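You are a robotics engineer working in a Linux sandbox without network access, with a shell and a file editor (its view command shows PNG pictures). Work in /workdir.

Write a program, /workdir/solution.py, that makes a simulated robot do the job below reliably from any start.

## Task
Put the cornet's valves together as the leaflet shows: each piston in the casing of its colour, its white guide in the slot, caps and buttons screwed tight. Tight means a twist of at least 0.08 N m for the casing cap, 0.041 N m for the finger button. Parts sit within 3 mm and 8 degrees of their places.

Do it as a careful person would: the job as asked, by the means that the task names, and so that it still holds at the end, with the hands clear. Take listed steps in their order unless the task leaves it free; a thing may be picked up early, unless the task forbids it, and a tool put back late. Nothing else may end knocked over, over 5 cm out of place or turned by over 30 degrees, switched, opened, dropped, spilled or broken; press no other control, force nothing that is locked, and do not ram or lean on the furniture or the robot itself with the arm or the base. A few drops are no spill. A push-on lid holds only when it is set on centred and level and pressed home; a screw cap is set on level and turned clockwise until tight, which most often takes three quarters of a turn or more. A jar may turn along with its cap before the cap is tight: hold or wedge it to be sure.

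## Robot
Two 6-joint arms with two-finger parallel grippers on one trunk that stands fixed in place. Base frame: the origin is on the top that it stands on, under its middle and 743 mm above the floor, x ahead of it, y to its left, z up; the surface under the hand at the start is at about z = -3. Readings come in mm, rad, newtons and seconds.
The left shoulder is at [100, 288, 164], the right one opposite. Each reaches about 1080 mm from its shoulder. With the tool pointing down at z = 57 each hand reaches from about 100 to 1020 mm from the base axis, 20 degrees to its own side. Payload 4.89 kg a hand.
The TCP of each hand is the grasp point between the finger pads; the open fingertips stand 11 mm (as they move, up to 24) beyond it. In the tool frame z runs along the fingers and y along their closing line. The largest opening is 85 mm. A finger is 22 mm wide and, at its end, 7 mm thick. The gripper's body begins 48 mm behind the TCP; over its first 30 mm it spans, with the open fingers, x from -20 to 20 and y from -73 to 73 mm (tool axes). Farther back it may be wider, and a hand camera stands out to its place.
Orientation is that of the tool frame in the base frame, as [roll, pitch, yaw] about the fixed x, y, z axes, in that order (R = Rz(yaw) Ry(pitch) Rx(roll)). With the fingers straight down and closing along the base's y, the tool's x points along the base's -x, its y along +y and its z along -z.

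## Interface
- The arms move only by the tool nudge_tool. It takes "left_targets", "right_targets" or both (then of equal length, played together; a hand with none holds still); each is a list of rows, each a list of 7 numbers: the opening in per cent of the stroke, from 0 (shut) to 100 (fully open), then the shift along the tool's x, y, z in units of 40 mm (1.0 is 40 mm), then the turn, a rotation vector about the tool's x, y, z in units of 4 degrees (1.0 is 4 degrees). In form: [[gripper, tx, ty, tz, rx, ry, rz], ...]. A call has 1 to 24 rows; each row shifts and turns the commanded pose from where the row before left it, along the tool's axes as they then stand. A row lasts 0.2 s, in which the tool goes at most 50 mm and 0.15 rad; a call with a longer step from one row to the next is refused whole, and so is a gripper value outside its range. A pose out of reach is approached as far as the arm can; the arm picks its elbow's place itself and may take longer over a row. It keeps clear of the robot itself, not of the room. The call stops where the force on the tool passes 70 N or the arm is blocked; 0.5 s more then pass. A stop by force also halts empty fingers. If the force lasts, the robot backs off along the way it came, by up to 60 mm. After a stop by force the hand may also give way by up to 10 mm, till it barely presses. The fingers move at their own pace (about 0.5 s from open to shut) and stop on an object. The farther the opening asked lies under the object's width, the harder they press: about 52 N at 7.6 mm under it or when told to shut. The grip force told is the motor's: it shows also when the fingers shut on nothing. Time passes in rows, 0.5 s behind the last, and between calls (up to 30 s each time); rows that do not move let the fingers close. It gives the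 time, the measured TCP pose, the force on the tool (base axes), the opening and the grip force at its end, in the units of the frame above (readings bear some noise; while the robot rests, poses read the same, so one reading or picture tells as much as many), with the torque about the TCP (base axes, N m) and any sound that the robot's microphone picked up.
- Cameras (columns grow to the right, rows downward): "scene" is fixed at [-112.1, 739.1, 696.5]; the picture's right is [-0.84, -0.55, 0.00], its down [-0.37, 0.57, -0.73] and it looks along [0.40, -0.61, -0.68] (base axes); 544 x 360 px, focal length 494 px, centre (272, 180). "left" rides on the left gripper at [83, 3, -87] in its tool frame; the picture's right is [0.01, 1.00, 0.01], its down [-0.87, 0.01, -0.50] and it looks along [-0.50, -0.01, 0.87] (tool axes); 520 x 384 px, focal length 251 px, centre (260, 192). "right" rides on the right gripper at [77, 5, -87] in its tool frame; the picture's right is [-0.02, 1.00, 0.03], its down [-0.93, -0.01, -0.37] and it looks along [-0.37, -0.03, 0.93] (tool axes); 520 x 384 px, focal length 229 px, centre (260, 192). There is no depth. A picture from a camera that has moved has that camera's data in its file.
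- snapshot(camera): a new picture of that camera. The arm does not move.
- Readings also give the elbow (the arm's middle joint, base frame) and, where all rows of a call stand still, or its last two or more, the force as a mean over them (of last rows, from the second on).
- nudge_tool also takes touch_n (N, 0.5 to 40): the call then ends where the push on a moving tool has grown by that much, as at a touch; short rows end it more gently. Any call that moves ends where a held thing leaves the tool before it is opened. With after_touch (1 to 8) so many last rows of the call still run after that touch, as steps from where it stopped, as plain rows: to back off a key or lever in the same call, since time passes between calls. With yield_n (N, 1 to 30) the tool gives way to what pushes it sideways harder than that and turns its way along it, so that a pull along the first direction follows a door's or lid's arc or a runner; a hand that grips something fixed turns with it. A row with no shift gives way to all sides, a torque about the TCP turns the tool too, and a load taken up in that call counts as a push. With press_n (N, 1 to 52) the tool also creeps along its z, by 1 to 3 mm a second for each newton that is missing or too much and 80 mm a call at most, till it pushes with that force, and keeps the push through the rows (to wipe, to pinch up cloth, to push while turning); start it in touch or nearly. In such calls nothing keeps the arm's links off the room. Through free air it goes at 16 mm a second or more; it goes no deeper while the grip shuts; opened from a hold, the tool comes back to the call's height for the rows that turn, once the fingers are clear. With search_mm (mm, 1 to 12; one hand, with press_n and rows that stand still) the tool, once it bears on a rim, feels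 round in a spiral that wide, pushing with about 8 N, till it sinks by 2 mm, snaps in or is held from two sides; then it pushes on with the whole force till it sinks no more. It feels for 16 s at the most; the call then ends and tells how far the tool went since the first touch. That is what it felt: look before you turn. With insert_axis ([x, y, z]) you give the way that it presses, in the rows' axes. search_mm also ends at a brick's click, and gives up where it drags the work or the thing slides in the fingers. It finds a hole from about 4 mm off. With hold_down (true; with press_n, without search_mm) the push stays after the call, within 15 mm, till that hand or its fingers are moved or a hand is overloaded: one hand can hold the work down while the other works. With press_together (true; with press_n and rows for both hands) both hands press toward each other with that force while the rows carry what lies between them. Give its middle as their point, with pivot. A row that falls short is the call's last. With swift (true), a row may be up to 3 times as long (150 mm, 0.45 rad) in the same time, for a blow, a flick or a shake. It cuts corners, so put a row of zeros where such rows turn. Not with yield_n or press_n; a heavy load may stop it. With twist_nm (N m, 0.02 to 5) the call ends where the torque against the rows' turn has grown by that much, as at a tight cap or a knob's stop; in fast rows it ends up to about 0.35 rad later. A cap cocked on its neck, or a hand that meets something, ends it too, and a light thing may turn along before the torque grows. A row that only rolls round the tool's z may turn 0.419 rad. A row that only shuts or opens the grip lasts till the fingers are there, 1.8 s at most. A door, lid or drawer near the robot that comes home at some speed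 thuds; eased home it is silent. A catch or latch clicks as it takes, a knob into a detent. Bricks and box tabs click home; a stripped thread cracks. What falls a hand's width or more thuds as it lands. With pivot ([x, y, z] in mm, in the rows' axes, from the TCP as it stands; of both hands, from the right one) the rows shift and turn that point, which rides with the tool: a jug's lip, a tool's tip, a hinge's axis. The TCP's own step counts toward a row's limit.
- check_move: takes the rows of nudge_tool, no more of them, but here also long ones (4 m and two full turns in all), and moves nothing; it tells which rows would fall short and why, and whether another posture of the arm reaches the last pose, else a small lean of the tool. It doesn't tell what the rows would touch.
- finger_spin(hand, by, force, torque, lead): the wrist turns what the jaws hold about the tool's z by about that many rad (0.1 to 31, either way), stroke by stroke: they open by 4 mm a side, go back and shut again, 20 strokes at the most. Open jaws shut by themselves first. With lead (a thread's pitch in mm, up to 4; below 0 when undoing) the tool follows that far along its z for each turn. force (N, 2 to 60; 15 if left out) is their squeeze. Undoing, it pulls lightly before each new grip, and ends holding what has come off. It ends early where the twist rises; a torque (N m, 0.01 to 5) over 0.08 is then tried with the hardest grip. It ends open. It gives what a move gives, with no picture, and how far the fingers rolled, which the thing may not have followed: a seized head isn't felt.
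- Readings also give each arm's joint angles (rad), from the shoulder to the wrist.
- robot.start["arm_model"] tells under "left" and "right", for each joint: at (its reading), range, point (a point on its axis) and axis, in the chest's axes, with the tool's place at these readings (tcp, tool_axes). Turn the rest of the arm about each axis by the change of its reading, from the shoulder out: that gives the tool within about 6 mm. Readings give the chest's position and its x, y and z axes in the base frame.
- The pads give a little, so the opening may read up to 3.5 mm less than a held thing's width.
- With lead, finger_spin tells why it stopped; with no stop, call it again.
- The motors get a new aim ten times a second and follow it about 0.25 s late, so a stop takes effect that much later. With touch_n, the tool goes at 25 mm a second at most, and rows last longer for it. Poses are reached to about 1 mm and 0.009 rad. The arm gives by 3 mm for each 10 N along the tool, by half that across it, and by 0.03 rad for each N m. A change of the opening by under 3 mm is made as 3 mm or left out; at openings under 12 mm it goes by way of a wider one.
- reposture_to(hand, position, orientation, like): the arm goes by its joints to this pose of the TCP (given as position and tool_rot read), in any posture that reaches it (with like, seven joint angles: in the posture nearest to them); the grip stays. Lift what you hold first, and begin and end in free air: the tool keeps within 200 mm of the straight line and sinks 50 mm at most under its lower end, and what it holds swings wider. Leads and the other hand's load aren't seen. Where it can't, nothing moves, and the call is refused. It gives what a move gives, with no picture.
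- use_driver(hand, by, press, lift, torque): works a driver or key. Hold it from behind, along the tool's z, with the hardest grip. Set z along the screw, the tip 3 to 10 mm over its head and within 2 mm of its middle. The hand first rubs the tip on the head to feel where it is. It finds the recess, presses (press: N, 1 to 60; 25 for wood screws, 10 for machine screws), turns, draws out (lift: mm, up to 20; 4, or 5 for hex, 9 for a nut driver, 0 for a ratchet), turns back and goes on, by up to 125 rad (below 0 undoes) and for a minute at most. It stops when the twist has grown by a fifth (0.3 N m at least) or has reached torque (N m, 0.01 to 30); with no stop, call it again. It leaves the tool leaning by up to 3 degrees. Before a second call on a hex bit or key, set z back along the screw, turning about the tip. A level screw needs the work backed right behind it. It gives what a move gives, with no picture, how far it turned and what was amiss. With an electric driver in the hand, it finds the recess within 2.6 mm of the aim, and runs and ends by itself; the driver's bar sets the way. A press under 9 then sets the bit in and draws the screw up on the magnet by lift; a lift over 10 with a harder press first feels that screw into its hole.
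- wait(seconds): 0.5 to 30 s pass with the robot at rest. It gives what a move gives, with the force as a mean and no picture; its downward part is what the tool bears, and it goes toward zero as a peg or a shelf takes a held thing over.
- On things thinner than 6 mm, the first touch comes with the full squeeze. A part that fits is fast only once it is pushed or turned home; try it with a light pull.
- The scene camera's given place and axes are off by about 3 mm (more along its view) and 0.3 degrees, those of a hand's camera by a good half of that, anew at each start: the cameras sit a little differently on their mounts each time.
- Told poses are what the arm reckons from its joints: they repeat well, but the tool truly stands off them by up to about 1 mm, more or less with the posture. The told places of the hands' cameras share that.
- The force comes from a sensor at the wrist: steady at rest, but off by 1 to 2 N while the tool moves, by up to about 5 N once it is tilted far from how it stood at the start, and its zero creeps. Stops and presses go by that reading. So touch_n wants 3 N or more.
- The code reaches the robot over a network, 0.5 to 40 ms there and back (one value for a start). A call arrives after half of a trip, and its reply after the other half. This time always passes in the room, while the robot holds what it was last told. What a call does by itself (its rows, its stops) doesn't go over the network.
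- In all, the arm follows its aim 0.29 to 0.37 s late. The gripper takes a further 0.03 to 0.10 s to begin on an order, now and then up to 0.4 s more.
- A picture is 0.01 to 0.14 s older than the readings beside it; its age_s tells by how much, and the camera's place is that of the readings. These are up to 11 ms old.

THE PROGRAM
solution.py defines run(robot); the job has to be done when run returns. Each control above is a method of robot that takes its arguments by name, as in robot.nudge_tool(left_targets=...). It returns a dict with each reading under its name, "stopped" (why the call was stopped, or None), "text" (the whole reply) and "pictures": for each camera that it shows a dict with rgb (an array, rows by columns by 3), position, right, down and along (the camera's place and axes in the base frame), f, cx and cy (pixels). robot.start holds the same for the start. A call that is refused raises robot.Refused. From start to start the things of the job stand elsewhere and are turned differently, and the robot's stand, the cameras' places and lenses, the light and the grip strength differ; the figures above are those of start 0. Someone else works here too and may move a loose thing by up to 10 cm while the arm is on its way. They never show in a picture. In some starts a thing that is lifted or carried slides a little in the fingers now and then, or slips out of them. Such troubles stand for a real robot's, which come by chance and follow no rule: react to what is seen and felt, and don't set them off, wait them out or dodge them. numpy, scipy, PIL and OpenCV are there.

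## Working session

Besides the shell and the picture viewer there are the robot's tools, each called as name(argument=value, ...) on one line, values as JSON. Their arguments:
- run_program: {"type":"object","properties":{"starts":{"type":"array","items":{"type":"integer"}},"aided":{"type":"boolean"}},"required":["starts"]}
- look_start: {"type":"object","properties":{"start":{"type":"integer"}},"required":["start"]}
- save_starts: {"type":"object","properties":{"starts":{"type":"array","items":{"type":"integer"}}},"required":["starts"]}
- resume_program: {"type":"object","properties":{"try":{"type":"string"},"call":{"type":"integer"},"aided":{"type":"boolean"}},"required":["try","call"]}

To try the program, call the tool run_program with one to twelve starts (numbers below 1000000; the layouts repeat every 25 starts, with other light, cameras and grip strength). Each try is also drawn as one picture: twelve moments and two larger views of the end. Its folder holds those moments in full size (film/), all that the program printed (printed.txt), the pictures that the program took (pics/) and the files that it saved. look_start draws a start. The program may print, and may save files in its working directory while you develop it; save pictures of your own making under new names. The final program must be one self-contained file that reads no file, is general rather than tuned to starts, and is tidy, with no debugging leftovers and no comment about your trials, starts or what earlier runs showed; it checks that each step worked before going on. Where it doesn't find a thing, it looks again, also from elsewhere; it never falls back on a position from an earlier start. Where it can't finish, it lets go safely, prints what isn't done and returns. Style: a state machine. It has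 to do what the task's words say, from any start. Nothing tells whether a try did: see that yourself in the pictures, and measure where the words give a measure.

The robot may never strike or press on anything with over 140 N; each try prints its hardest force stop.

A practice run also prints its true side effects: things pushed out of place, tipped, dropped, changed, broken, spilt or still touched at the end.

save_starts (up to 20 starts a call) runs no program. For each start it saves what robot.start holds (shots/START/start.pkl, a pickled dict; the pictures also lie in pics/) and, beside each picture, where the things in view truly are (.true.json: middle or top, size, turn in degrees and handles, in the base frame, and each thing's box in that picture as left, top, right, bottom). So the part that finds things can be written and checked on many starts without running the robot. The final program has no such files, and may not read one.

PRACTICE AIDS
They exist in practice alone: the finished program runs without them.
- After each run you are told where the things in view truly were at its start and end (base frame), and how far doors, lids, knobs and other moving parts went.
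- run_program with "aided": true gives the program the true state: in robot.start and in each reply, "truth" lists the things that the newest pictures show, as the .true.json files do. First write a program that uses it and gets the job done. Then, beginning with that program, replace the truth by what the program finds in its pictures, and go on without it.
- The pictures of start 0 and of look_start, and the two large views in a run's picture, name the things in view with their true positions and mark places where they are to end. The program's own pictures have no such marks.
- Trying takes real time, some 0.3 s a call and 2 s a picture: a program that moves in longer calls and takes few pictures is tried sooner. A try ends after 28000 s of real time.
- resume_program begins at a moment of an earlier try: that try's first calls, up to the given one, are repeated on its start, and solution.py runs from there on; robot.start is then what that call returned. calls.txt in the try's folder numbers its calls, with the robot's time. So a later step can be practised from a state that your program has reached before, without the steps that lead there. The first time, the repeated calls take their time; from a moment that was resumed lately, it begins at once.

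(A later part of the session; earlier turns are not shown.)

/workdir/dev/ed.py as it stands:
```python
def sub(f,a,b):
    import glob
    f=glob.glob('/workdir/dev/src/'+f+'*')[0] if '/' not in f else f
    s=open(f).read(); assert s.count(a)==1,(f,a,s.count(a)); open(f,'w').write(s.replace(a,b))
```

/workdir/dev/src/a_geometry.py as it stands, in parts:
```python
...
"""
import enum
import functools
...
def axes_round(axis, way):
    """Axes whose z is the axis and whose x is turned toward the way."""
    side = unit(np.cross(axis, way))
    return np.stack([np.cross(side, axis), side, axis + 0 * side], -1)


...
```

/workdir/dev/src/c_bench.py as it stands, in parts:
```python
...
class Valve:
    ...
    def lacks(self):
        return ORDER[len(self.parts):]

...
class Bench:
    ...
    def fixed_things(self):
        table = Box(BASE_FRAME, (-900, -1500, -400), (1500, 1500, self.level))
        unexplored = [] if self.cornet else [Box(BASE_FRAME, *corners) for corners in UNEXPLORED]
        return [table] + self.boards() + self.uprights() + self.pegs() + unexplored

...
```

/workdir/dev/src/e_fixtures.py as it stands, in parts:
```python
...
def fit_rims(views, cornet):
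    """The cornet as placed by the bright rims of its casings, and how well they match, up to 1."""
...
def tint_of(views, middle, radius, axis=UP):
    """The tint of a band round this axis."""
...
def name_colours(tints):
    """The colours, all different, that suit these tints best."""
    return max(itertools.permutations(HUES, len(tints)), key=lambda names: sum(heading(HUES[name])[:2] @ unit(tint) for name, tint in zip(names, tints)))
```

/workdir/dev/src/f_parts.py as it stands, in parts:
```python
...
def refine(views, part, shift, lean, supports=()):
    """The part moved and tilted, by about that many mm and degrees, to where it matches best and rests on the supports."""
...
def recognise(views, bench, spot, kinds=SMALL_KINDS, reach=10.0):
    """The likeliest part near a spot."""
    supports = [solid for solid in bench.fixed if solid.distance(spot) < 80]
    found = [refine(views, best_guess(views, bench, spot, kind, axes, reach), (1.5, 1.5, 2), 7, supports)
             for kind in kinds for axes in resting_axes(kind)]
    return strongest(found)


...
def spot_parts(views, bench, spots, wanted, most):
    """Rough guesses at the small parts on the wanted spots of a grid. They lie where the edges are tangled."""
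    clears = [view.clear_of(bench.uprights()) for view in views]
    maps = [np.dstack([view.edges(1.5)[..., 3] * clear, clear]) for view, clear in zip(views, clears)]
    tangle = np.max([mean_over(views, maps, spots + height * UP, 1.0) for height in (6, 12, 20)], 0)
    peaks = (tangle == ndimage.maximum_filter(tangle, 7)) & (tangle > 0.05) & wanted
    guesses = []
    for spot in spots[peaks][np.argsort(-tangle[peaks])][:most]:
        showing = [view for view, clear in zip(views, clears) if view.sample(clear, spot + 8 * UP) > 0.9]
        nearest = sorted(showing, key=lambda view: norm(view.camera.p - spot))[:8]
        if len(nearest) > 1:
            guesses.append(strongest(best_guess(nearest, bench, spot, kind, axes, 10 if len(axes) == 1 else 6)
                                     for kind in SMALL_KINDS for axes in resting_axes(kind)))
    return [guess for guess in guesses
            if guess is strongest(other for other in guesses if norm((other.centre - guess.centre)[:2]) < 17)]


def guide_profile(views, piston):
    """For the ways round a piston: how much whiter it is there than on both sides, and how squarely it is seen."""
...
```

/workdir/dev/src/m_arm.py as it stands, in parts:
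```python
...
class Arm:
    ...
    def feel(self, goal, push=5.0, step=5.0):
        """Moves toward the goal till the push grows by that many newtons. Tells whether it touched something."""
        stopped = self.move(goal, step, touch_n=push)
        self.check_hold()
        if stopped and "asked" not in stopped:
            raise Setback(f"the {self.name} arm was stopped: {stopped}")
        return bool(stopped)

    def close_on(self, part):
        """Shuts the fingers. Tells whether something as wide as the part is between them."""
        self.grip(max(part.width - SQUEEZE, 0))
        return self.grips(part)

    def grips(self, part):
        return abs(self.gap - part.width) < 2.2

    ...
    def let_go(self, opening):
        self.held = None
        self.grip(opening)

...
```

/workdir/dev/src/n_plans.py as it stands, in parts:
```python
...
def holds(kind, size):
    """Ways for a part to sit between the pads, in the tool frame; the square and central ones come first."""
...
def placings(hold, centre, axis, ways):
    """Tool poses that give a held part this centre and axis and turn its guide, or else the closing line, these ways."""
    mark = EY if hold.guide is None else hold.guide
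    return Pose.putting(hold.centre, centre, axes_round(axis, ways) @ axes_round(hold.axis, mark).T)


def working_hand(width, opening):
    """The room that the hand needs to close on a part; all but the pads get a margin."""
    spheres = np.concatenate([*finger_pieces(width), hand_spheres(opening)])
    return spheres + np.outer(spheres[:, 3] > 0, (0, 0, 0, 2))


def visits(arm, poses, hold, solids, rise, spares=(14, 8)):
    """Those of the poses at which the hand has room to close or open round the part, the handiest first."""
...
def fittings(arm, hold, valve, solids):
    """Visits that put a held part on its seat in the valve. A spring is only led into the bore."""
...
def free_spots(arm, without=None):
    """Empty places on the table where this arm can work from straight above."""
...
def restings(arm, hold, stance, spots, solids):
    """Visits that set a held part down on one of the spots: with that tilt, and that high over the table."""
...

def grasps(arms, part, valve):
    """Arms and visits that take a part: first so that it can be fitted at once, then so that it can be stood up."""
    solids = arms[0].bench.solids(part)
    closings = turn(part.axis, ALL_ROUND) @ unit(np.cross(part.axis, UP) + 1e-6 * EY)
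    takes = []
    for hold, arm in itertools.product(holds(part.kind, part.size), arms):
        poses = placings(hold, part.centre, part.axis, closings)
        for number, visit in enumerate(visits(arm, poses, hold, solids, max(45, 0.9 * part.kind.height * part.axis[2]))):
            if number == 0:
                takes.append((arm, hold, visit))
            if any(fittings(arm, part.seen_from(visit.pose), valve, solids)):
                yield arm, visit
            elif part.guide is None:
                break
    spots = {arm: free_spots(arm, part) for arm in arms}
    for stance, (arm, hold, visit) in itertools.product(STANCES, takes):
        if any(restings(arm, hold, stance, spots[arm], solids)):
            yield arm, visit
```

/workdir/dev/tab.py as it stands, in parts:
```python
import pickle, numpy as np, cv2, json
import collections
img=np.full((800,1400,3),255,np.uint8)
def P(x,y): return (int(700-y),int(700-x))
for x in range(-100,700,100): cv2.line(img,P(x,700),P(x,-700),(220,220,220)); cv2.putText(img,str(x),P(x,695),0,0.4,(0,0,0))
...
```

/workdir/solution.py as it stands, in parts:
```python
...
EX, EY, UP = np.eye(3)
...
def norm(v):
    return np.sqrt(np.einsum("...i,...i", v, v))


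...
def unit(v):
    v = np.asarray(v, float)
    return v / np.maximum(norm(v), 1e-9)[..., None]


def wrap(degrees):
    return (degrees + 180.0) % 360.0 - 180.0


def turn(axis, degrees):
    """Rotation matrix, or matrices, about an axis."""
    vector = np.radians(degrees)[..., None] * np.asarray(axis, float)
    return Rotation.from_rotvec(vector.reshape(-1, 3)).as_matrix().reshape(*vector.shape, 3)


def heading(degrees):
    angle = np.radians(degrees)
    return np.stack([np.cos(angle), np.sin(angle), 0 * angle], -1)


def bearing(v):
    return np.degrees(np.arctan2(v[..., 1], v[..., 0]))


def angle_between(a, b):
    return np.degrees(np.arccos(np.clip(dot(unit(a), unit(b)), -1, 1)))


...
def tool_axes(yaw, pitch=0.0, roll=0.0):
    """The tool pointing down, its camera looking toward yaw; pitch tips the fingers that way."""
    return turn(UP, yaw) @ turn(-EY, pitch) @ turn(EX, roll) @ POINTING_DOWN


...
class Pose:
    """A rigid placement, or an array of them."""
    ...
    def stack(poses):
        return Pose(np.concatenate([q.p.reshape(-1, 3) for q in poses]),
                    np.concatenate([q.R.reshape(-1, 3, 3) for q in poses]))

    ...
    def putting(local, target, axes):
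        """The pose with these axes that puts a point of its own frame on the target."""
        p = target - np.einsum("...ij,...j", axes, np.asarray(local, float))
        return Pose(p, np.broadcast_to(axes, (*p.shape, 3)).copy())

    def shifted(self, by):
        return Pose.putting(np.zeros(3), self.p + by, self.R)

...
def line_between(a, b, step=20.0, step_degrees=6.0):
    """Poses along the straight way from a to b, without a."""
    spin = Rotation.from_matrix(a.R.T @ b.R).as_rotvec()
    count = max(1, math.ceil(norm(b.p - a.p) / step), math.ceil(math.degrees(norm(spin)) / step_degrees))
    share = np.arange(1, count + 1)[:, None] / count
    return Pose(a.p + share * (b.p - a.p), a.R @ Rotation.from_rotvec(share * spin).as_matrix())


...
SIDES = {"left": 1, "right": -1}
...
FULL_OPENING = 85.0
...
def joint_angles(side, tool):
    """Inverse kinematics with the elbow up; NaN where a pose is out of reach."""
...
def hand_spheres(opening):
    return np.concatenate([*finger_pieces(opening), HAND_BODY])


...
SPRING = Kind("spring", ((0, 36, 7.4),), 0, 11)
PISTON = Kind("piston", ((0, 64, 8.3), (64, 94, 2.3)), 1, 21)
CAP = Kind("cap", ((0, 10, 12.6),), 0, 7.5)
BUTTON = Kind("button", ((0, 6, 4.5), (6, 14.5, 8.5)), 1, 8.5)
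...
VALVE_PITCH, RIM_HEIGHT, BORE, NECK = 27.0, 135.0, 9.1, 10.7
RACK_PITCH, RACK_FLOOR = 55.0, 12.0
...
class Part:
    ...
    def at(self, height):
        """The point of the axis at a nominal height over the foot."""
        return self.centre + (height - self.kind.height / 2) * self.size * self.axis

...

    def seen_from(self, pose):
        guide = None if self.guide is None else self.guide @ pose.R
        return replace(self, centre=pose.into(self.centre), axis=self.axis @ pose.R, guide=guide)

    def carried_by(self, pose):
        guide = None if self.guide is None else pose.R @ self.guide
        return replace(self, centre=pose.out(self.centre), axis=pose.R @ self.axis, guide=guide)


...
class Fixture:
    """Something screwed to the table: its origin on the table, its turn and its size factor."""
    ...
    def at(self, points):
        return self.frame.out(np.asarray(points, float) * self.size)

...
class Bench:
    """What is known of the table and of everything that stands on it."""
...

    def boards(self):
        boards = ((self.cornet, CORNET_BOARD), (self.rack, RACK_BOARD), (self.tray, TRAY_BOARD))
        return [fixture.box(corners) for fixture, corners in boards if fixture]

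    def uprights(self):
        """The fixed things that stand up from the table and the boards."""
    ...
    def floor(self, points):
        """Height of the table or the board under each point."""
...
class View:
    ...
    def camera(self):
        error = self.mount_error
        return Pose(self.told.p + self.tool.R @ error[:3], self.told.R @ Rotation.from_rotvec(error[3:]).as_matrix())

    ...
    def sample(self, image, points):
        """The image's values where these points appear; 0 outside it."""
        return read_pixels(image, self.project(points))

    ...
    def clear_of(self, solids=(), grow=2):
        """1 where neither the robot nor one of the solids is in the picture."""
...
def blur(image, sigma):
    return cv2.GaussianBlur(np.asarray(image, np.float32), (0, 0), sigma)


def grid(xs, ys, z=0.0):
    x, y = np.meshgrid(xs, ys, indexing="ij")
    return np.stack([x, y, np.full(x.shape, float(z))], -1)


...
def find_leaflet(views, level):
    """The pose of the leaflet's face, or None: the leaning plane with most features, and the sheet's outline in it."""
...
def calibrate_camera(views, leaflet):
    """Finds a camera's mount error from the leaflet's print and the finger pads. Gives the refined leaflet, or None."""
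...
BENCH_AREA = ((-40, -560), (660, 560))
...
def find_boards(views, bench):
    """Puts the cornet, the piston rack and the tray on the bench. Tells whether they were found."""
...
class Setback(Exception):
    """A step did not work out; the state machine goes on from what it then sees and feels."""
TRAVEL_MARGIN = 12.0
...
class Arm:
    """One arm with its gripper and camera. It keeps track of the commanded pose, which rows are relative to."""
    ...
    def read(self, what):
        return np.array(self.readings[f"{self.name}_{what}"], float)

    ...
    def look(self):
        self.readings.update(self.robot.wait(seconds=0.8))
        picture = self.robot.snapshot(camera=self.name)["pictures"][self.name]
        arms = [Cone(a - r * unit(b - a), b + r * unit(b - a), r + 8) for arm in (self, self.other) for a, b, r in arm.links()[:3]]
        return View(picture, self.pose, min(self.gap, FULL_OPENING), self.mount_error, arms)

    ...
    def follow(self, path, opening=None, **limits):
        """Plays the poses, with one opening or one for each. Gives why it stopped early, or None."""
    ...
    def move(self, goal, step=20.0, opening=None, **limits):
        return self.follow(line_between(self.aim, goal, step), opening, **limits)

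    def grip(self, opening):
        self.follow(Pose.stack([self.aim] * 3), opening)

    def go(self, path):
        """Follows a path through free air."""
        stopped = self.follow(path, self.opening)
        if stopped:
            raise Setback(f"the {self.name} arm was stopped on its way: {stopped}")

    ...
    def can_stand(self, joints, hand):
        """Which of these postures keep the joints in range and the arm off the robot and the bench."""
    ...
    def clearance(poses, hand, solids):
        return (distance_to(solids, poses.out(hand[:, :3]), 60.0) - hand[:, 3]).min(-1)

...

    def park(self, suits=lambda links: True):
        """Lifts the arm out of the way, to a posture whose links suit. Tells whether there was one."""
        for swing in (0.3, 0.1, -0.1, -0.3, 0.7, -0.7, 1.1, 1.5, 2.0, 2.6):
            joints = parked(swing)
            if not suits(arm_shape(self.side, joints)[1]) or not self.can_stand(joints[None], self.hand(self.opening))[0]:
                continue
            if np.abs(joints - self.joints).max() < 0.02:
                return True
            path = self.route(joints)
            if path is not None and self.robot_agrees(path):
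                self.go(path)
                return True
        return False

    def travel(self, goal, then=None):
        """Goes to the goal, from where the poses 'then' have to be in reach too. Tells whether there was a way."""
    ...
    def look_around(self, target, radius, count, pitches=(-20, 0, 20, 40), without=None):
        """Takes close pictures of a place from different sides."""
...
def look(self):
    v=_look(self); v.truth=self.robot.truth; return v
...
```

```bash
cd /workdir && export OMP_NUM_THREADS=1 && python3 - <<'E'
import sys; sys.path.insert(0,'dev')
from ed import sub
sub('n_','''        if arm.clearance(poses[0], working_hand(hold.width, hold.width + 8), solids[:1]) > 1:
            yield from visits(arm, poses, hold, solids, 45)
''','''        if arm.clearance(poses[0], hand, solids[:1]) < 1:
            return
        if 0 < tilt < 180:      # it has to lie so that the hand can then come at it from its top
            later = Pose.putting(25 * UP, spot + 25 * UP, tool_axes(bearing(axes), -55))
            poses = poses[arm.can_stand(joint_angles(arm.side, later), hand) & (arm.clearance(later, hand, solids) > 8)]
        yield from visits(arm, poses, hold, solids, 45)
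''')
sub('n_','''    closings = heading(ALL_ROUND)
    axes''','''    closings, hand = heading(ALL_ROUND), working_hand(hold.width, hold.width + 8)
    axes''')
E
cat > dev/src/p_fitting.py <<'E'


# --------------------------------------------------------------------------- fitting a part by feel

def rings_of(*radii):
    """Sideways offsets to try: none at first, then ever wider."""
    counts = [max(6, round(2 * math.pi * radius / 1.3)) for radius in radii]
    return np.concatenate([np.zeros((1, 3))] + [r * heading(np.arange(n) * 360 / n) for r, n in zip(radii, counts)])


class Fitting:
    """An arm that works on one valve with the part that it holds. Heights are those of the part's foot over the rim."""

    def __init__(self, arm, valve, visit):
        self.arm, self.valve, self.visit, self.hold = arm, valve, visit, arm.held
        self.kind, self.size = self.hold.kind, self.hold.size
        self.way = visit.pose.R @ (EY if self.hold.guide is None else self.hold.guide)
        self.offset, self.spin = np.zeros(3), 0.0

    def pose(self, height):
        centre = self.valve.at(self.arm.cornet, height + self.kind.height / 2) + axes_round(UP, self.visit.pose.R[:, 0]) @ self.offset
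        return placings(self.hold, centre, UP, turn(UP, self.spin) @ self.way)

    def height(self, pose=None):
        foot = self.hold.carried_by(pose or self.arm.pose).at(0)
        return (foot - self.valve.at(self.arm.cornet, 0))[2] / self.size

    def sinks(self, start, end, push=4.0):
        """Lowers the part gently. Tells whether it got to the end; if not, it is lifted to the start again."""
        self.arm.feel(self.pose(start), 12)
        self.arm.feel(self.pose(end - 1.5), push, 1.0)
        if self.height() < end + 2:
            return True
        self.arm.move(self.pose(max(start, self.height() + 2)))
        return False

    def finds_way(self, start, end, offsets, confirmed=lambda: True):
        """Tries the offsets till the part sinks from start to end."""
        for self.offset in self.offset + offsets:
            if self.sinks(start, end):
                if confirmed():
                    return True
                self.arm.move(self.pose(start))
        return False

    def finds_slot(self):
        """Turns a piston a little each way till its guide sinks into the slot."""
        for self.spin in (0, 7, -7, 14, -14, 21, -21, 28, -28):
            if self.sinks(2 - GUIDE_HEIGHTS[0] + 2, PISTON.seat, 8):
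                return True
        return False

    def is_on_stem(self):
        """A button that is on the stem cannot be moved sideways."""
        here = self.arm.aim
        held_back = self.arm.feel(here.shifted(5 * here.R[:, 1]), 3, 0.7)
        self.arm.move(here)
        return held_back

    def insert(self):
        kind, entry = self.kind, self.kind.entry
        if kind is BUTTON:
            entered = self.finds_way(entry + 3, kind.seat, rings_of(1.2, 2.4, 3.6), self.is_on_stem)
        else:
            entered = self.finds_way(entry + 3, entry - 5.5, rings_of(1.2, 2.4, 3.6))
        if not entered:
            raise Setback(f"the {kind.name} does not go onto the {self.valve.colour} valve")
        if kind is SPRING:
            self.arm.feel(self.pose(self.height(self.visit.pose)), 8)
        elif kind is PISTON and not self.finds_slot():
            raise Setback(f"the guide of the {self.valve.colour} piston does not go into its slot")
        elif kind is CAP and not self.finds_way(3, kind.seat, rings_of(0.9)):
            self.offset = np.zeros(3)       # it drops onto the neck when the fingers open
            self.arm.feel(self.pose(kind.seat), 4, 1.0)

    def stroke_range(self, opening):
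        """How many degrees the fingers can turn each way between the other valves."""
        spins = np.arange(45)
        poses = placings(holds(self.kind, self.size)[0], self.valve.at(self.arm.cornet, self.kind.seat + self.kind.height / 2), UP,
                         turn(UP, np.r_[spins, -spins]) @ self.way)
        others = [solid for valve in self.arm.bench.valves if valve is not self.valve for part in valve.parts for solid in part.solids()]
        hand = working_hand(self.hold.width, opening)
        free = (self.arm.clearance(poses, hand, others) > 1.8) & (self.arm.clearance(poses, hand, self.arm.bench.fixed) > 1.2)
        free &= self.arm.can_stand(joint_angles(self.arm.side, poses), hand)
        return max(12, np.cumprod(free.reshape(2, -1).all(0)).sum())

    @property
    def twist(self):
        return self.arm.read("wrist_torque")[2]

    def tighten(self):
        """Turns the part clockwise, stroke by stroke, till it is tight. Gives the twist that it then bears."""
        arm, kind, opening = self.arm, self.kind, self.hold.width + 5
        reach, height, turned = self.stroke_range(opening), self.height(), 0.0
        arm.held = None
        while turned < 1500:
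            slack, start, self.spin = self.twist, arm.pose, -reach
            stiff = arm.move(self.pose(height), twist_nm=1.2 * kind.twist)
            turned += angle_between(start.R[:, 1], arm.pose.R[:, 1])
            self.spin = wrap(bearing(arm.pose.R[:, 1]) - bearing(self.way))
            while stiff and self.spin > -reach and self.twist - slack < 2 * kind.twist + 0.03:
                self.spin -= 1.5
                arm.follow(Pose.stack([self.pose(height)] * 3))
            if self.twist - slack >= 2 * kind.twist + 0.03:
                return self.twist - slack
            arm.grip(opening)
            self.hold, self.offset, self.spin, height = holds(kind, self.size)[0], np.zeros(3), reach, kind.seat
            arm.move(self.pose(height))
            if not arm.close_on(self.hold):
                raise Setback(f"the {kind.name} is no longer on the {self.valve.colour} valve")
        raise Setback(f"the {kind.name} of the {self.valve.colour} valve does not get tight")
E
cat > dev/src/z_job.py <<'E'


# -------------------------------------------------------------------------------- the state machine

# Where the left hand looks from at first: x, y, z, yaw, pitch. The right hand mirrors it.
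SURVEY = ((300, 158, 290, -35, 35), (340, 10, 290, 15, 45), (340, 60, 320, -5, 15), (350, 80, 310, -170, 0),
          (130, 140, 305, -150, 0), (230, 50, 280, 0, 0), (200, 170, 280, 110, 0), (230, 270, 280, 60, 20),
          (330, 290, 305, 90, 20), (480, 235, 320, 110, 20))


class State(enum.Enum):
    SURVEY = enum.auto()
    SIGHT_VALVES = enum.auto()
    CHOOSE = enum.auto()
    SEARCH = enum.auto()
    EXAMINE = enum.auto()
    PICK = enum.auto()
    CARRY = enum.auto()
    SET_DOWN = enum.auto()
    INSERT = enum.auto()
    TIGHTEN = enum.auto()
    RELEASE = enum.auto()
    RECOVER = enum.auto()
    FINISH = enum.auto()
    END = enum.auto()


MOST_VISITS = {State.SURVEY: 4, State.SEARCH: 40, State.EXAMINE: 90, State.PICK: 50, State.RECOVER: 40}


class Job:
    """Each state is the method of its name, which gives the next state or raises a Setback."""

    def __init__(self, robot):
        self.bench, readings = Bench(), dict(robot.start)
        self.arms = left, right = [Arm(robot, readings, self.bench, name) for name in SIDES]
        left.other, right.other = right, left
        self.visits = collections.Counter()
        self.overview = {arm: [] for arm in self.arms}
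        self.spots = grid(*(np.arange(low, high, 3) for low, high in zip(*BENCH_AREA)))
        self.hope = np.ones(self.spots.shape[:2])       # how likely it is that a part lies unnoticed on each spot
        self.arm = right
        self.kind = self.part = self.valve = self.fitting = None

    def run(self):
        state = State.SURVEY
        while state is not State.END:
            self.visits[state] += 1
            if self.visits[state] > MOST_VISITS.get(state, math.inf):
                state = State.FINISH
            try:
                state = getattr(self, state.name.lower())()
            except Setback as setback:
                print(f"Setback: {setback}.")
                state = State.RECOVER

    # Getting to know the bench

    def survey(self):
        bench, again = self.bench, self.visits[State.SURVEY] - 1
        for arm in reversed(self.arms):
            for x, y, z, yaw, pitch in SURVEY:
                place = np.array([x + 15.0 * again, y * arm.side, z + 25 * again])
                if arm.travel(Pose(place, tool_axes((yaw - 12 * again) * arm.side, pitch))):
                    self.overview[arm].append(arm.look())
        views = sum(self.overview.values(), [])
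        leaflet = find_leaflet(views, bench.level)
        for arm in self.arms:
            leaflet = leaflet and calibrate_camera(self.overview[arm], leaflet)
        bench.leaflet = leaflet
        if not leaflet or not find_boards(views, bench):
            raise Setback("the leaflet, the cornet and the racks were not all found")
        bench.fixed = bench.fixed_things()
        return State.SIGHT_VALVES

    def sight_valves(self):
        bench, views = self.bench, []
        bench.parts = [Part(PISTON, bench.size, bench.rack.at((x, 0, RACK_FLOOR + PISTON.height / 2))) for x in RACK_PLACES]
        for arm in self.arms:
            own = arm.look_around(bench.cornet.at((RIM_HEIGHT + 2) * UP), 10, 5, (-15, 0, 15, 30))
            arm.cornet, match = fit_rims(own, bench.cornet) if len(own) > 2 else (None, 0)
            if match < 0.28:
                raise Setback(f"the {arm.name} hand's camera does not make out the casings")
            views += own
        size = np.mean([arm.cornet.size for arm in self.arms])
        for arm in self.arms:
            arm.cornet = Fixture(arm.cornet.at(RIM_HEIGHT * UP) - size * RIM_HEIGHT * UP, arm.cornet.yaw, size)
        bench.settle(Fixture(np.mean([arm.cornet.origin for arm in self.arms], 0), self.arm.cornet.yaw, size))
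        colours = name_colours([tint_of(views, bench.cornet.at((0, y, RIM_HEIGHT - 20)), 11.7 * size) for y in CASING_PLACES])
        bench.valves = sorted(map(Valve, CASING_PLACES, colours), key=lambda valve: -abs(valve.place))
        self.spots[..., 2] = bench.floor(self.spots)
        self.take_stock(sum(self.overview.values(), []), 0.2, 60)
        return State.CHOOSE

    def take_stock(self, views, sharp_enough=1.8, most=10):
        """Replaces the guesses at small parts wherever these views show the table well."""
        sharpness = sum(view.sample(view.clear_of(self.bench.uprights()), self.spots + 8 * UP)
                        * np.minimum(220 / norm(self.spots - view.camera.p), 1) ** 2 for view in views)
        self.hope *= np.exp(-np.minimum(sharpness, 3))
        shown = sharpness > sharp_enough
        kept = [part for part in self.bench.parts
                if part.kind is PISTON or not shown.flat[np.argmin(norm((self.spots - part.centre)[..., :2]))]]
        self.bench.parts = kept + [guess for guess in spot_parts(views, self.bench, self.spots, shown, most)
                                   if not any(guess.overlaps(part) for part in kept)]

    def suspect(self, place):
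        """Something that was here has gone, most likely not far."""
        self.hope += 2 / (1 + (norm((self.spots - place)[..., :2]) / 110) ** 4)

    # Finding the next part

    def choose(self):
        self.fitting = None
        self.valve = min(self.bench.valves, key=lambda valve: len(valve.parts))
        if not self.valve.lacks:
            return State.FINISH
        self.kind = self.valve.lacks[0]

        def promise(part):
            if part.kind is self.kind:
                return part.strength
            return part.strength / 2 if not part.examined and part.strength < 20 and self.kind is not PISTON else 0

        self.part = max(self.bench.parts, key=promise, default=None)
        if not self.part or promise(self.part) < 4:
            return State.SEARCH
        arms = self.arms_near(self.part.centre)
        self.arm, _ = next(grasps(arms, self.part, self.valve, 12), (arms[0], None))
        return State.EXAMINE

    def arms_near(self, place):
        return sorted(self.arms, key=lambda arm: -arm.side * place[1])

    def close_views(self, arm, place, radius, without=None):
        views = arm.look_around(place, radius, 4, without=without)
        return views if len(views) > 2 else views + arm.other.look_around(place, radius, 4 - len(views), without=without)

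    def search(self):
        spot = self.spots.reshape(-1, 3)[np.argmax(blur(self.hope, 12) * self.hope ** 0.3)]
        views = self.close_views(self.arms_near(spot)[0], spot + 10 * UP, 25)
        self.hope[norm(self.spots - spot) < 45] *= 0.3
        if len(views) > 1:
            self.take_stock(views)
        return State.CHOOSE

    def examine(self):
        bench, guess = self.bench, self.part
        views = self.close_views(self.arm, guess.at(62) if guess.kind is PISTON else guess.centre, 10, guess)
        bench.parts.remove(guess)
        if len(views) < 2:
            return State.CHOOSE
        self.take_stock(views)
        part = refine(views, guess, (2, 2, 1), 0) if guess.kind is PISTON else recognise(views, bench, guess.centre)
        part = replace(part.straightened(), examined=True)
        bench.parts = [other for other in bench.parts if not other.overlaps(guess) and not other.overlaps(part)]
        if part.strength < CONVINCING:
            if guess.strength > 2 * CONVINCING:
                self.suspect(guess.centre)
            return State.CHOOSE
        bench.parts.append(part)
        if part.kind is PISTON:
            bench.parts[-1] = part = self.read_piston(part, views)
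            self.valve = next(valve for valve in bench.valves if valve.colour == part.colour)
        self.part = part
        return State.PICK if part.kind is self.kind is self.valve.lacks[0] else State.CHOOSE

    def read_piston(self, piston, views):
        """The piston with its colour and the way of its guide, for which the camera goes round it as far as needed."""
        for _ in range(5):
            ways, contrast, facing = guide_profile(views, piston)
            best = np.argmax(contrast)
            if contrast[best] > 0.6 and facing[best] > 0.93:
                break
            side = ways[best if contrast[best] > 0.45 and facing[best] <= 0.93 else np.argmin(facing)]
            views = views + self.arm.look_around(piston.at(62), 10, 1, (-40, -20, 0, 20, 40), piston, side + 0.7 * UP)
        if contrast[best] < 0.4:
            raise Setback("the piston's guide was not seen")
        colour, = name_colours([tint_of(views, piston.at(52), 8.3 * piston.size, piston.axis)])
        return replace(piston, colour=colour, guide=ways[best])

    # Handling it

    def pick(self):
        part = self.part
        for arm, visit in itertools.islice(grasps([self.arm, self.arm.other], part, self.valve), 40):
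            if arm.travel(visit.hover, visit.pose):
                break
        else:
            self.bench.parts[self.bench.parts.index(part)] = replace(part, strength=CONVINCING + 0.1)
            raise Setback(f"no hand gets at the {part.kind.name}")
        self.arm = arm
        arm.grip(visit.opening)
        blocked = arm.feel(visit.pose, 4, 3.0) and norm(arm.pose.p - visit.pose.p) > 3
        if blocked or not arm.close_on(part):
            arm.let_go(visit.opening)
            arm.move(visit.hover)
            raise Setback(f"the {part.kind.name} is not where it was seen")
        self.bench.parts.remove(part)
        arm.held = part.seen_from(arm.pose).between_pads()
        arm.go(line_between(arm.aim, visit.hover, 6))
        return State.CARRY

    def carry(self):
        arm = self.arm
        for visit in itertools.islice(fittings(arm, arm.held, self.valve, self.bench.solids()), 8):
            if arm.travel(visit.hover, visit.pose):
                arm.held = seen_in_hand(arm.look(), arm.held)
                self.fitting = Fitting(arm, self.valve, visit)
                return State.INSERT
        return State.SET_DOWN

    def set_down(self):
        arm, solids, spots = self.arm, self.bench.solids(), free_spots(self.arm)
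        for stance in STANCES:
            for visit in itertools.islice(restings(arm, arm.held, stance, spots, solids), 6):
                if arm.travel(visit.hover, visit.pose):
                    arm.feel(visit.pose, 3, 2.0)
                    self.bench.parts.append(arm.held.carried_by(arm.pose))
                    arm.let_go(visit.opening)
                    arm.go(line_between(arm.aim, visit.hover, 6))
                    return State.CHOOSE
        raise Setback(f"there is no room to set the {arm.held.kind.name} down")

    def insert(self):
        self.fitting.insert()
        return State.TIGHTEN if self.kind.twist else State.RELEASE

    def tighten(self):
        twist = self.fitting.tighten()
        print(f"The {self.valve.colour} valve's {self.kind.name} is tight at {twist:.2f} N m.")
        return State.RELEASE

    def release(self):
        arm, kind = self.arm, self.kind
        arm.let_go(self.fitting.visit.opening)
        self.valve.parts.append(Part(kind, self.bench.size, self.valve.at(self.bench.cornet, kind.seat + kind.height / 2)))
        arm.back_off()
        return State.CHOOSE

    # When something went wrong, and the end

    def recover(self):
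        if not self.bench.valves:
            return State.SURVEY
        arm = self.arm
        if arm.held and not arm.grips(arm.held):
            self.suspect(arm.pose.p)
            arm.held = None
        arm.back_off()
        return State.SET_DOWN if arm.held else State.CHOOSE

    def finish(self):
        for step in [self.recover, lambda: self.arm.held and self.set_down()] + [arm.park for arm in self.arms]:
            with contextlib.suppress(Setback):
                step()
        missing = [f"the {valve.colour} valve's {kind.name}" for valve in self.bench.valves for kind in valve.lacks]
        if not self.bench.valves:
            print("Not done: the cornet's valves were not found.")
        else:
            print(f"Not done: {', '.join(missing)}." if missing else "The valves are put together.")
        return State.END


def run(robot):
    Job(robot).run()
E
python3 - <<'E'
import sys; sys.path.insert(0,'dev')
from ed import sub
sub('a_','import enum','import collections\nimport contextlib\nimport enum')
sub('c_','''    def seen_from(self, pose):''','''    def overlaps(self, other):
        return norm((self.centre - other.centre)[:2]) < 14

    def straightened(self):
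        """What is nearly upright or nearly level is taken to be so."""
        tilt = 90 * round(self.tilt / 90)
        return replace(self, axis=unit(self.axis * ([1, 1, 0] if tilt == 90 else UP))) if abs(self.tilt - tilt) < 8 else self

    def between_pads(self):
        """A part in the tool frame, as the closing pads centre and align it."""
        return replace(self, centre=self.centre * [1, 0, 1], axis=unit(self.axis * [1, 0, 1]))

    def seen_from(self, pose):''')
sub('c_','''    def boards(self):''','''    def settle(self, cornet):
        """Takes the table's height and the size factor from the exactly measured cornet."""
        self.cornet, self.level = cornet, cornet.origin[2]
        self.rack = Fixture(np.r_[self.rack.origin[:2], self.level], self.rack.yaw, cornet.size)
        self.tray = Fixture(np.r_[self.tray.origin[:2], self.level], self.tray.yaw)
        self.fixed = self.fixed_things()

    def boards(self):''')
sub('f_','if norm((other.centre - guess.centre)[:2]) < 17)]','if other.overlaps(guess))]')
sub('m_','''    def park(self''','''    def back_off(self):
        """Draws the hand upward or backward till it and what it holds are in free air."""
        solids, hand = self.bench.solids(), self.hand(min(self.gap, FULL_OPENING), self.held)
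        paths = [line_between(self.aim, self.aim.shifted(140 * way), 7) for way in (UP, -self.aim.R[:, 2])]
        path = max(paths, key=lambda path: round(min(self.clearance(path, hand_spheres(self.opening), solids).min(), 1)))
        self.follow(path[:1 + np.argmax(np.minimum(self.clearance(path, hand, solids), TRAVEL_MARGIN + 3))])

    def park(self''')
sub('n_','def grasps(arms, part, valve):','def grasps(arms, part, valve, most=None):')
sub('n_','itertools.product(holds(part.kind, part.size), arms)','itertools.product(holds(part.kind, part.size)[:most], arms)')
open('dev/src/f_parts.py','a').write('''

def seen_in_hand(view, hold):
    return hold
''')
E
cat > dev/aid.py <<'E'

import pickle,time
np.set_printoptions(suppress=True,linewidth=200,precision=1)
def dump(v): return dict(pic=dict(rgb=v.rgb,position=v.told.p,right=v.told.R[:,0],down=v.told.R[:,1],along=v.told.R[:,2],f=v.focal,cx=v.middle[0]+.5,cy=v.middle[1]+.5),tool=(v.tool.p,v.tool.R),opening=v.opening,arms=[(a.start,a.start+a.axis*a.length,a.radius) for a in v.arms],err=v.mount_error.copy(),truth=getattr(v,'truth',None))
def dpart(p): return p and (ORDER.index(p.kind),p.size,p.centre,p.axis,p.colour,p.guide,p.strength,p.examined)
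def upart(d): return d and Part(ORDER[d[0]],*d[1:])
def dfix(f): return f and (f.origin,f.yaw,f.size)
def ufix(f): return f and Fixture(*f)
G={'n':0,'job':None,'truth':[]}
LOG=open('log.txt','w')
def log(*a): LOG.write('%d '%G['n']+' '.join(('%.2f'%x if isinstance(x,float) else str(x)) for x in a)+'\n'); LOG.flush()
_print=print
def print(*a): log('!!',*a); 'tight at' in a[0] or _print(*a)
def pp(p): return p and '%s%s T%d s%.0f'%(p.kind.name,p.centre,p.tilt,min(p.strength,999))+(' %s g%.0f'%(p.colour,bearing(p.guide)) if p.colour else '')
def near_truth(c):
    T=[t for t in G['truth'] if t['name'].split()[-1] in('spring','piston','cap','button')]
    if not T: return ''
    t=min(T,key=lambda t:norm(c-t['centre'])); return '| true %s %s T%s Y%s'%(t['name'],np.array(t['centre'])-c,t['tilt'],t['yaw'])
class Spy:
    def __init__(s,robot): s.r=robot; s.start=robot.start; s.Refused=robot.Refused
    def __getattr__(s,n):
        def f(**k):
            G['n']+=1; r=getattr(s.r,n)(**k)
            if n=='snapshot': G['truth']=r.get('truth') or []
            if r.get('stopped') and 'asked' not in r['stopped']: log('STOP',r['stopped'])
            if 'heard' in r['text']: log([l for l in r['text'].split('\n') if 'heard' in l][0][:90])
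            return r
        return f
def after(cls,name):
    def deco(g):
        f=getattr(cls,name) if cls else globals()[name]
        def w(*a,**k): r=f(*a,**k); g(r,*a,**k); return r
        setattr(cls,name,w) if cls else globals().update({name:w})
    return deco
@after(Arm,'look')
def _(v,a): v.truth=G['truth']
@after(Arm,'close_on')
def _(r,a,p):
    if G['state']!='tighten' or not r: log('  close',r,a.gap,p.width,a.read('grasp_force'),a.read('wrist_force'))
@after(Arm,'move')
def _(r,a,*x,**k):
    if 'twist_nm' in k: G['tw'].append('%.0f%s/%.0f'%(1000*a.read('wrist_torque')[2],'*' if r else '',a.read('wrist_force')[2]))
@after(Fitting,'sinks')
def _(r,f,a,b,*x): log('  sinks',r,'to',float(b),'at',G.get('h'),f.offset[:2],float(f.spin),f.arm.read('wrist_force'))
@after(Arm,'feel')
def _(r,a,*x):
    f=G['job'].fitting
    if f: G['h']='%.1f%s'%(f.height(),'*' if r else '')
@after(Fitting,'is_on_stem')
def _(r,f): log('  on stem',r)
@after(Fitting,'stroke_range')
def _(r,f,o): log('  range',r)
@after(Job,'close_views')
def _(r,j,a,place,*x): pickle.dump(dict(views=[dump(v) for v in r],place=place,job=djob(j)),open('views%04d.pkl'%G['n'],'wb')); log('  views',a.name,len(r),place,near_truth(place))
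@after(None,'recognise')
def _(r,*a): log('  rec',pp(r),near_truth(r.centre))
@after(Job,'read_piston')
def _(r,*a): log('  piston',pp(r),near_truth(r.centre))
@after(None,'fit_rims')
def _(r,*a): log('  rims',r[0].at(RIM_HEIGHT*UP),r[0].yaw,'%.3f'%r[0].size,r[1])
@after(None,'seen_in_hand')
def _(r,v,h):
    pickle.dump(dict(view=dump(v),hold=dpart(h)),open('hand%04d.pkl'%G['n'],'wb')); log('  hand',pp(h),'->',r.centre-h.centre,r.tilt-h.tilt,'miss',v.tool.p-G['job'].arm.aim.p,near_truth(r.carried_by(v.tool).centre))
def djob(j):
    b=j.bench
    return dict(level=b.level,leaflet=b.leaflet and (b.leaflet.p,b.leaflet.R),fix=[dfix(f) for f in(b.cornet,b.rack,b.tray)],parts=[dpart(p) for p in b.parts],valves=[(v.place,v.colour,[dpart(p) for p in v.parts]) for v in b.valves],
        arms=[(a.aim.p,a.aim.R,a.opening,dpart(a.held),a.mount_error,dfix(a.cornet)) for a in j.arms],hope=j.hope.astype(np.float16))
def ujob(j,d):
    b=j.bench; b.level=d['level']; b.leaflet=Pose(*d['leaflet']); b.cornet,b.rack,b.tray=map(ufix,d['fix']); b.parts=list(map(upart,d['parts'])); b.valves=[Valve(y,c,list(map(upart,P))) for y,c,P in d['valves']]; b.fixed=b.fixed_things()
    for a,(p,R,o,h,e,c) in zip(j.arms,d['arms']): a.aim,a.opening,a.held,a.mount_error,a.cornet=Pose(p,R),o,upart(h),e,ufix(c)
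    j.hope=d['hope'].astype(float); j.spots[...,2]=b.floor(j.spots)
def traced(name):
    f=getattr(Job,name)
    def w(j):
        if name=='survey' and RESUME: ujob(j,pickle.loads(RESUME)); return State.CHOOSE
        if name=='choose': pickle.dump(djob(j),open('job%04d.pkl'%G['n'],'wb'))
        G['state']=name; G['tw']=[]
        if name!='choose': log(name.upper(),j.arm.name,'t%.0f cpu%.0f'%(j.arm.readings['t'],time.process_time()))
        try: r=f(j)
        finally:
            if G['tw']: log('  tw',' '.join(G['tw']))
            if name=='survey': pickle.dump({a.name[0]+str(i):dump(v) for a in j.arms for i,v in enumerate(j.overview[a])},open('overview.pkl','wb'))
        if name=='choose': log('CHOOSE',j.kind.name,j.valve.colour,pp(j.part))
        if name=='sight_valves': log([(v.place,v.colour) for v in j.bench.valves],'level',j.bench.level,'\n   '+'; '.join(pp(p) for p in sorted(j.bench.parts,key=lambda p:-p.strength)[3:15]))
        return r
    setattr(Job,name,w)
for _s in State:
    if _s is not State.END: traced(_s.name.lower())
RESUME=None
def run(robot):
    G['job']=Job(Spy(robot)); G['job'].run()
E
cat > dev/mk.sh <<'E'
#!/bin/bash
# mk.sh [job pickle to resume from]
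cd /workdir; cat dev/src/*.py dev/aid.py > solution.py
[ -n "$1" ] && python3 -c "
import sys,zlib,base64; print('import zlib,base64; RESUME=zlib.decompress(base64.b64decode(%r)); G[\"n\"]=%d'%(base64.b64encode(zlib.compress(open('$1','rb').read())),int('$1'[-8:-4])))" >> solution.py
python3 -m pyflakes solution.py 2>/dev/null | grep -v "redefinition" ; python3 -m py_compile solution.py
E
chmod +x dev/mk.sh; dev/mk.sh; head -20 runs/028_start3/calls.txt | cut -c1-150; df -h /workdir | tail -1; du -sh runs
```

```text
1 0.1 s check_move
2 2.5 s nudge_tool
3 2.5 s check_move
4 4.7 s nudge_tool
5 6.1 s wait
6 6.1 s snapshot
7 6.2 s check_move
8 8.7 s nudge_tool
9 10.0 s wait
10 10.0 s snapshot
11 10.1 s check_move
12 11.9 s nudge_tool
13 13.2 s wait
14 13.2 s snapshot
15 13.3 s check_move
16 18.5 s nudge_tool
17 19.9 s wait
18 19.9 s snapshot
19 19.9 s check_move
20 22.0 s nudge_tool
/dev/vda        252G  3.3G   78G   5% /
1.9G	runs
```

run_program(starts=[1,8,18,20], aided=true)

```text
start 1: the program ran to its end; ended at 1814 s after 997 calls; force stops 0; side effects: none; picture: runs/029_start1/film.png
truly, at the start (base frame, mm): valve spring middle [171.0, 16.0, 13.0], turned -179.0 degrees; red piston middle [319.0, 298.0, 57.0], turned -59.0 degrees; valve spring middle [347.0, -32.0, 13.0], turned -81.0 degrees; green piston middle [260.0, 303.0, 57.0], turned -144.0 degrees; valve spring middle [141.0, -39.0, 13.0], turned -102.0 degrees; blue piston middle [379.0, 293.0, 57.0], turned -74.0 degrees; casing cap middle [195.0, -252.0, 7.0], turned -129.0 degrees; finger button middle [255.0, -251.0, 10.0], turned 33.0 degrees; casing cap middle [269.0, -392.0, -1.0], turned 178.0 degrees; finger button middle [245.0, -301.0, 10.0], turned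 -29.0 degrees; casing cap middle [150.0, -127.0, -1.0], turned 86.0 degrees; finger button middle [421.0, -281.0, 2.0], turned 77.0 degrees; leaflet middle [542.0, 27.0, 127.0], turned -99.0 degrees
truly, at the end (base frame, mm): green piston middle [254.0, -8.0, 115.0], turned -100.0 degrees; blue piston middle [252.0, -36.0, 115.0], turned -100.0 degrees; casing cap middle [253.0, -36.0, 138.0], turned 136.0 degrees; finger button middle [257.0, 21.0, 168.0], turned 23.0 degrees; casing cap middle [257.0, 21.0, 138.0], turned 98.0 degrees; finger button middle [253.0, -37.0, 168.0], turned 152.0 degrees; casing cap middle [255.0, -7.0, 138.0], turned 112.0 degrees; finger button middle [255.0, -8.0, 168.0], turned 86.0 degrees
Setback: the button is not where it was seen.
The valves are put together.

start 8: the program ran to its end; ended at 1829 s after 1151 calls; force stops 0; side effects: none; picture: runs/029_start8/film.png
truly, at the start (base frame, mm): red piston middle [236.0, 265.0, 45.0], turned -50.0 degrees; green piston middle [287.0, 271.0, 45.0], turned -135.0 degrees; valve spring middle [479.0, 228.0, 7.0], turned -56.0 degrees; blue piston middle [185.0, 260.0, 45.0], turned -65.0 degrees; finger button middle [400.0, -435.0, -3.0], turned -53.0 degrees; casing cap middle [53.0, -133.0, -5.0], turned 99.0 degrees; leaflet middle [505.0, -32.0, 123.0], turned -93.0 degrees
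truly, at the end (base frame, mm): valve spring middle [225.0, -44.0, 119.0], turned 5.0 degrees; red piston middle [223.0, -18.0, 96.0], turned -83.0 degrees; green piston middle [495.0, 268.0, -3.0], turned -135.0 degrees; blue piston middle [228.0, -68.0, 97.0], turned -86.0 degrees; casing cap middle [267.0, -307.0, 3.0], turned 77.0 degrees; finger button middle [400.0, -435.0, -3.0], turned -53.0 degrees; casing cap middle [53.0, -133.0, -5.0], turned 99.0 degrees; finger button middle [214.0, -316.0, 5.0], turned -61.0 degrees; casing cap middle [106.0, -43.0, -5.0], turned 0.0 degrees; finger button middle [136.0, -175.0, -3.0], turned 157.0 degrees
Setback: the guide of the green piston does not go into its slot.
Setback: the left arm was stopped on its way: the arm fell short.
Not done: the red valve's cap, the red valve's button, the blue valve's cap, the blue valve's button, the green valve's piston, the green valve's cap, the green valve's button.

start 18: the program ran to its end; ended at 1786 s after 1098 calls; force stops 0; side effects: none; picture: runs/029_start18/film.png
truly, at the start (base frame, mm): red piston middle [312.0, 279.0, 50.0], turned -59.0 degrees; valve spring middle [480.0, 314.0, 10.0], turned -177.0 degrees; green piston middle [367.0, 277.0, 50.0], turned -144.0 degrees; valve spring middle [404.0, 136.0, 10.0], turned -122.0 degrees; blue piston middle [257.0, 283.0, 50.0], turned -74.0 degrees; casing cap middle [128.0, -265.0, -3.0], turned -12.0 degrees; casing cap middle [560.0, -308.0, -3.0], turned 6.0 degrees; casing cap middle [368.0, -450.0, -3.0], turned -44.0 degrees; finger button middle [388.0, -396.0, -1.0], turned 53.0 degrees; leaflet middle [535.0, -5.0, 124.0], turned -95.0 degrees
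truly, at the end (base frame, mm): valve spring middle [115.0, 294.0, 10.0], turned -110.0 degrees; red piston middle [312.0, 279.0, 50.0], turned -59.0 degrees; green piston middle [367.0, 277.0, 50.0], turned -144.0 degrees; blue piston middle [257.0, 283.0, 50.0], turned -74.0 degrees; casing cap middle [128.0, -265.0, -3.0], turned -12.0 degrees; finger button middle [242.0, -294.0, 7.0], turned -16.0 degrees; casing cap middle [560.0, -308.0, -3.0], turned 6.0 degrees; finger button middle [309.0, -316.0, 7.0], turned 73.0 degrees; casing cap middle [368.0, -450.0, -3.0], turned -44.0 degrees; finger button middle [388.0, -396.0, -1.0], turned 53.0 degrees
Setback: the right arm was stopped on its way: the arm fell short.
Setback: the right arm was stopped on its way: the arm fell short.
Not done: the red valve's piston, the red valve's cap, the red valve's button, the blue valve's piston, the blue valve's cap, the blue valve's button, the green valve's spring, the green valve's piston, the green valve's cap, the green valve's button.

start 20: the program ran to its end; ended at 7932 s after 6019 calls; force stops 0; side effects: none; picture: runs/029_start20/film.png
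truly, at the start (base frame, mm): valve spring middle [411.0, 226.0, 7.0], turned -166.0 degrees; red piston middle [344.0, 329.0, 45.0], turned -61.0 degrees; valve spring middle [434.0, 342.0, 7.0], turned 51.0 degrees; green piston middle [292.0, 336.0, 45.0], turned -146.0 degrees; valve spring middle [429.0, 132.0, 7.0], turned 167.0 degrees; blue piston middle [242.0, 340.0, 45.0], turned -76.0 degrees; finger button middle [355.0, -201.0, -3.0], turned 56.0 degrees; casing cap middle [410.0, -268.0, -5.0], turned 63.0 degrees; leaflet middle [564.0, 12.0, 123.0], turned -93.0 degrees
truly, at the end (base frame, mm): red piston middle [500.0, 378.0, 34.0], turned -43.0 degrees; green piston middle [501.0, 301.0, 34.0], turned -158.0 degrees; blue piston middle [377.0, 58.0, 34.0], turned 106.0 degrees; casing cap middle [129.0, 48.0, -5.0], turned -31.0 degrees; finger button middle [355.0, -201.0, -3.0], turned 56.0 degrees; casing cap middle [186.0, -192.0, 3.0], turned 27.0 degrees; finger button middle [137.0, -146.0, -3.0], turned -149.0 degrees; casing cap middle [410.0, -268.0, -5.0], turned 63.0 degrees; finger button middle [179.0, -312.0, 5.0], turned 151.0 degrees
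Setback: the left arm was stopped: the arm fell short.
Setback: the left arm was stopped on its way: the arm fell short.
Setback: the piston does not go onto the red valve.
Setback: the piston does not go onto the red valve.
Setback: the piston does not go onto the red valve.
Setback: the piston does not go onto the red valve.
Setback: the piston does not go onto the red valve.
Setback: the piston does not go onto the red valve.
Setback: the piston does not go onto the red valve.
Setback: the piston does not go onto the red valve.
Setback: the piston does not go onto the red valve.
Setback: the piston does not go onto the red valve.
Setback: the piston does not go onto the red valve.
Setback: the piston does not go onto the red valve.
Setback: the piston does not go onto the red valve.
Setback: the piston does not go onto the red valve.
Setback: the piston does not go onto the red valve.
Setback: the piston does not go onto the red valve.
Setback: the piston does not go onto the red valve.
Setback: the piston does not go onto the red valve.
Setback: the piston does not go onto the red valve.
Setback: the piston does not go onto the red valve.
Setback: the piston does not go onto the red valve.
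Setback: the piston does not go onto the red valve.
Setback: the piston does not go onto the red valve.
Setback: the piston does not go onto the red valve.
Setback: the piston does not go onto the red valve.
Setback: the piston does not go onto the red valve.
Setback: the piston does not go onto the red valve.
Setback: the piston does not go onto the red valve.
Setback: the piston does not go onto the red valve.
Setback: the piston does not go onto the red valve.
Setback: the piston does not go onto the red valve.
Setback: the piston does not go onto the red valve.
Setback: the piston does not go onto the red valve.
Setback: the piston does not go onto the red valve.
Setback: the piston does not go onto the red valve.
Setback: the piston does not go onto the red valve.
Setback: the piston does not go onto the red valve.
Setback: the piston does not go onto the red valve.
Setback: the piston does not go onto the red valve.
Not done: the red valve's piston, the red valve's cap, the red valve's button, the blue valve's piston, the blue valve's cap, the blue valve's button, the green valve's piston, the green valve's cap, the green valve's button.
```

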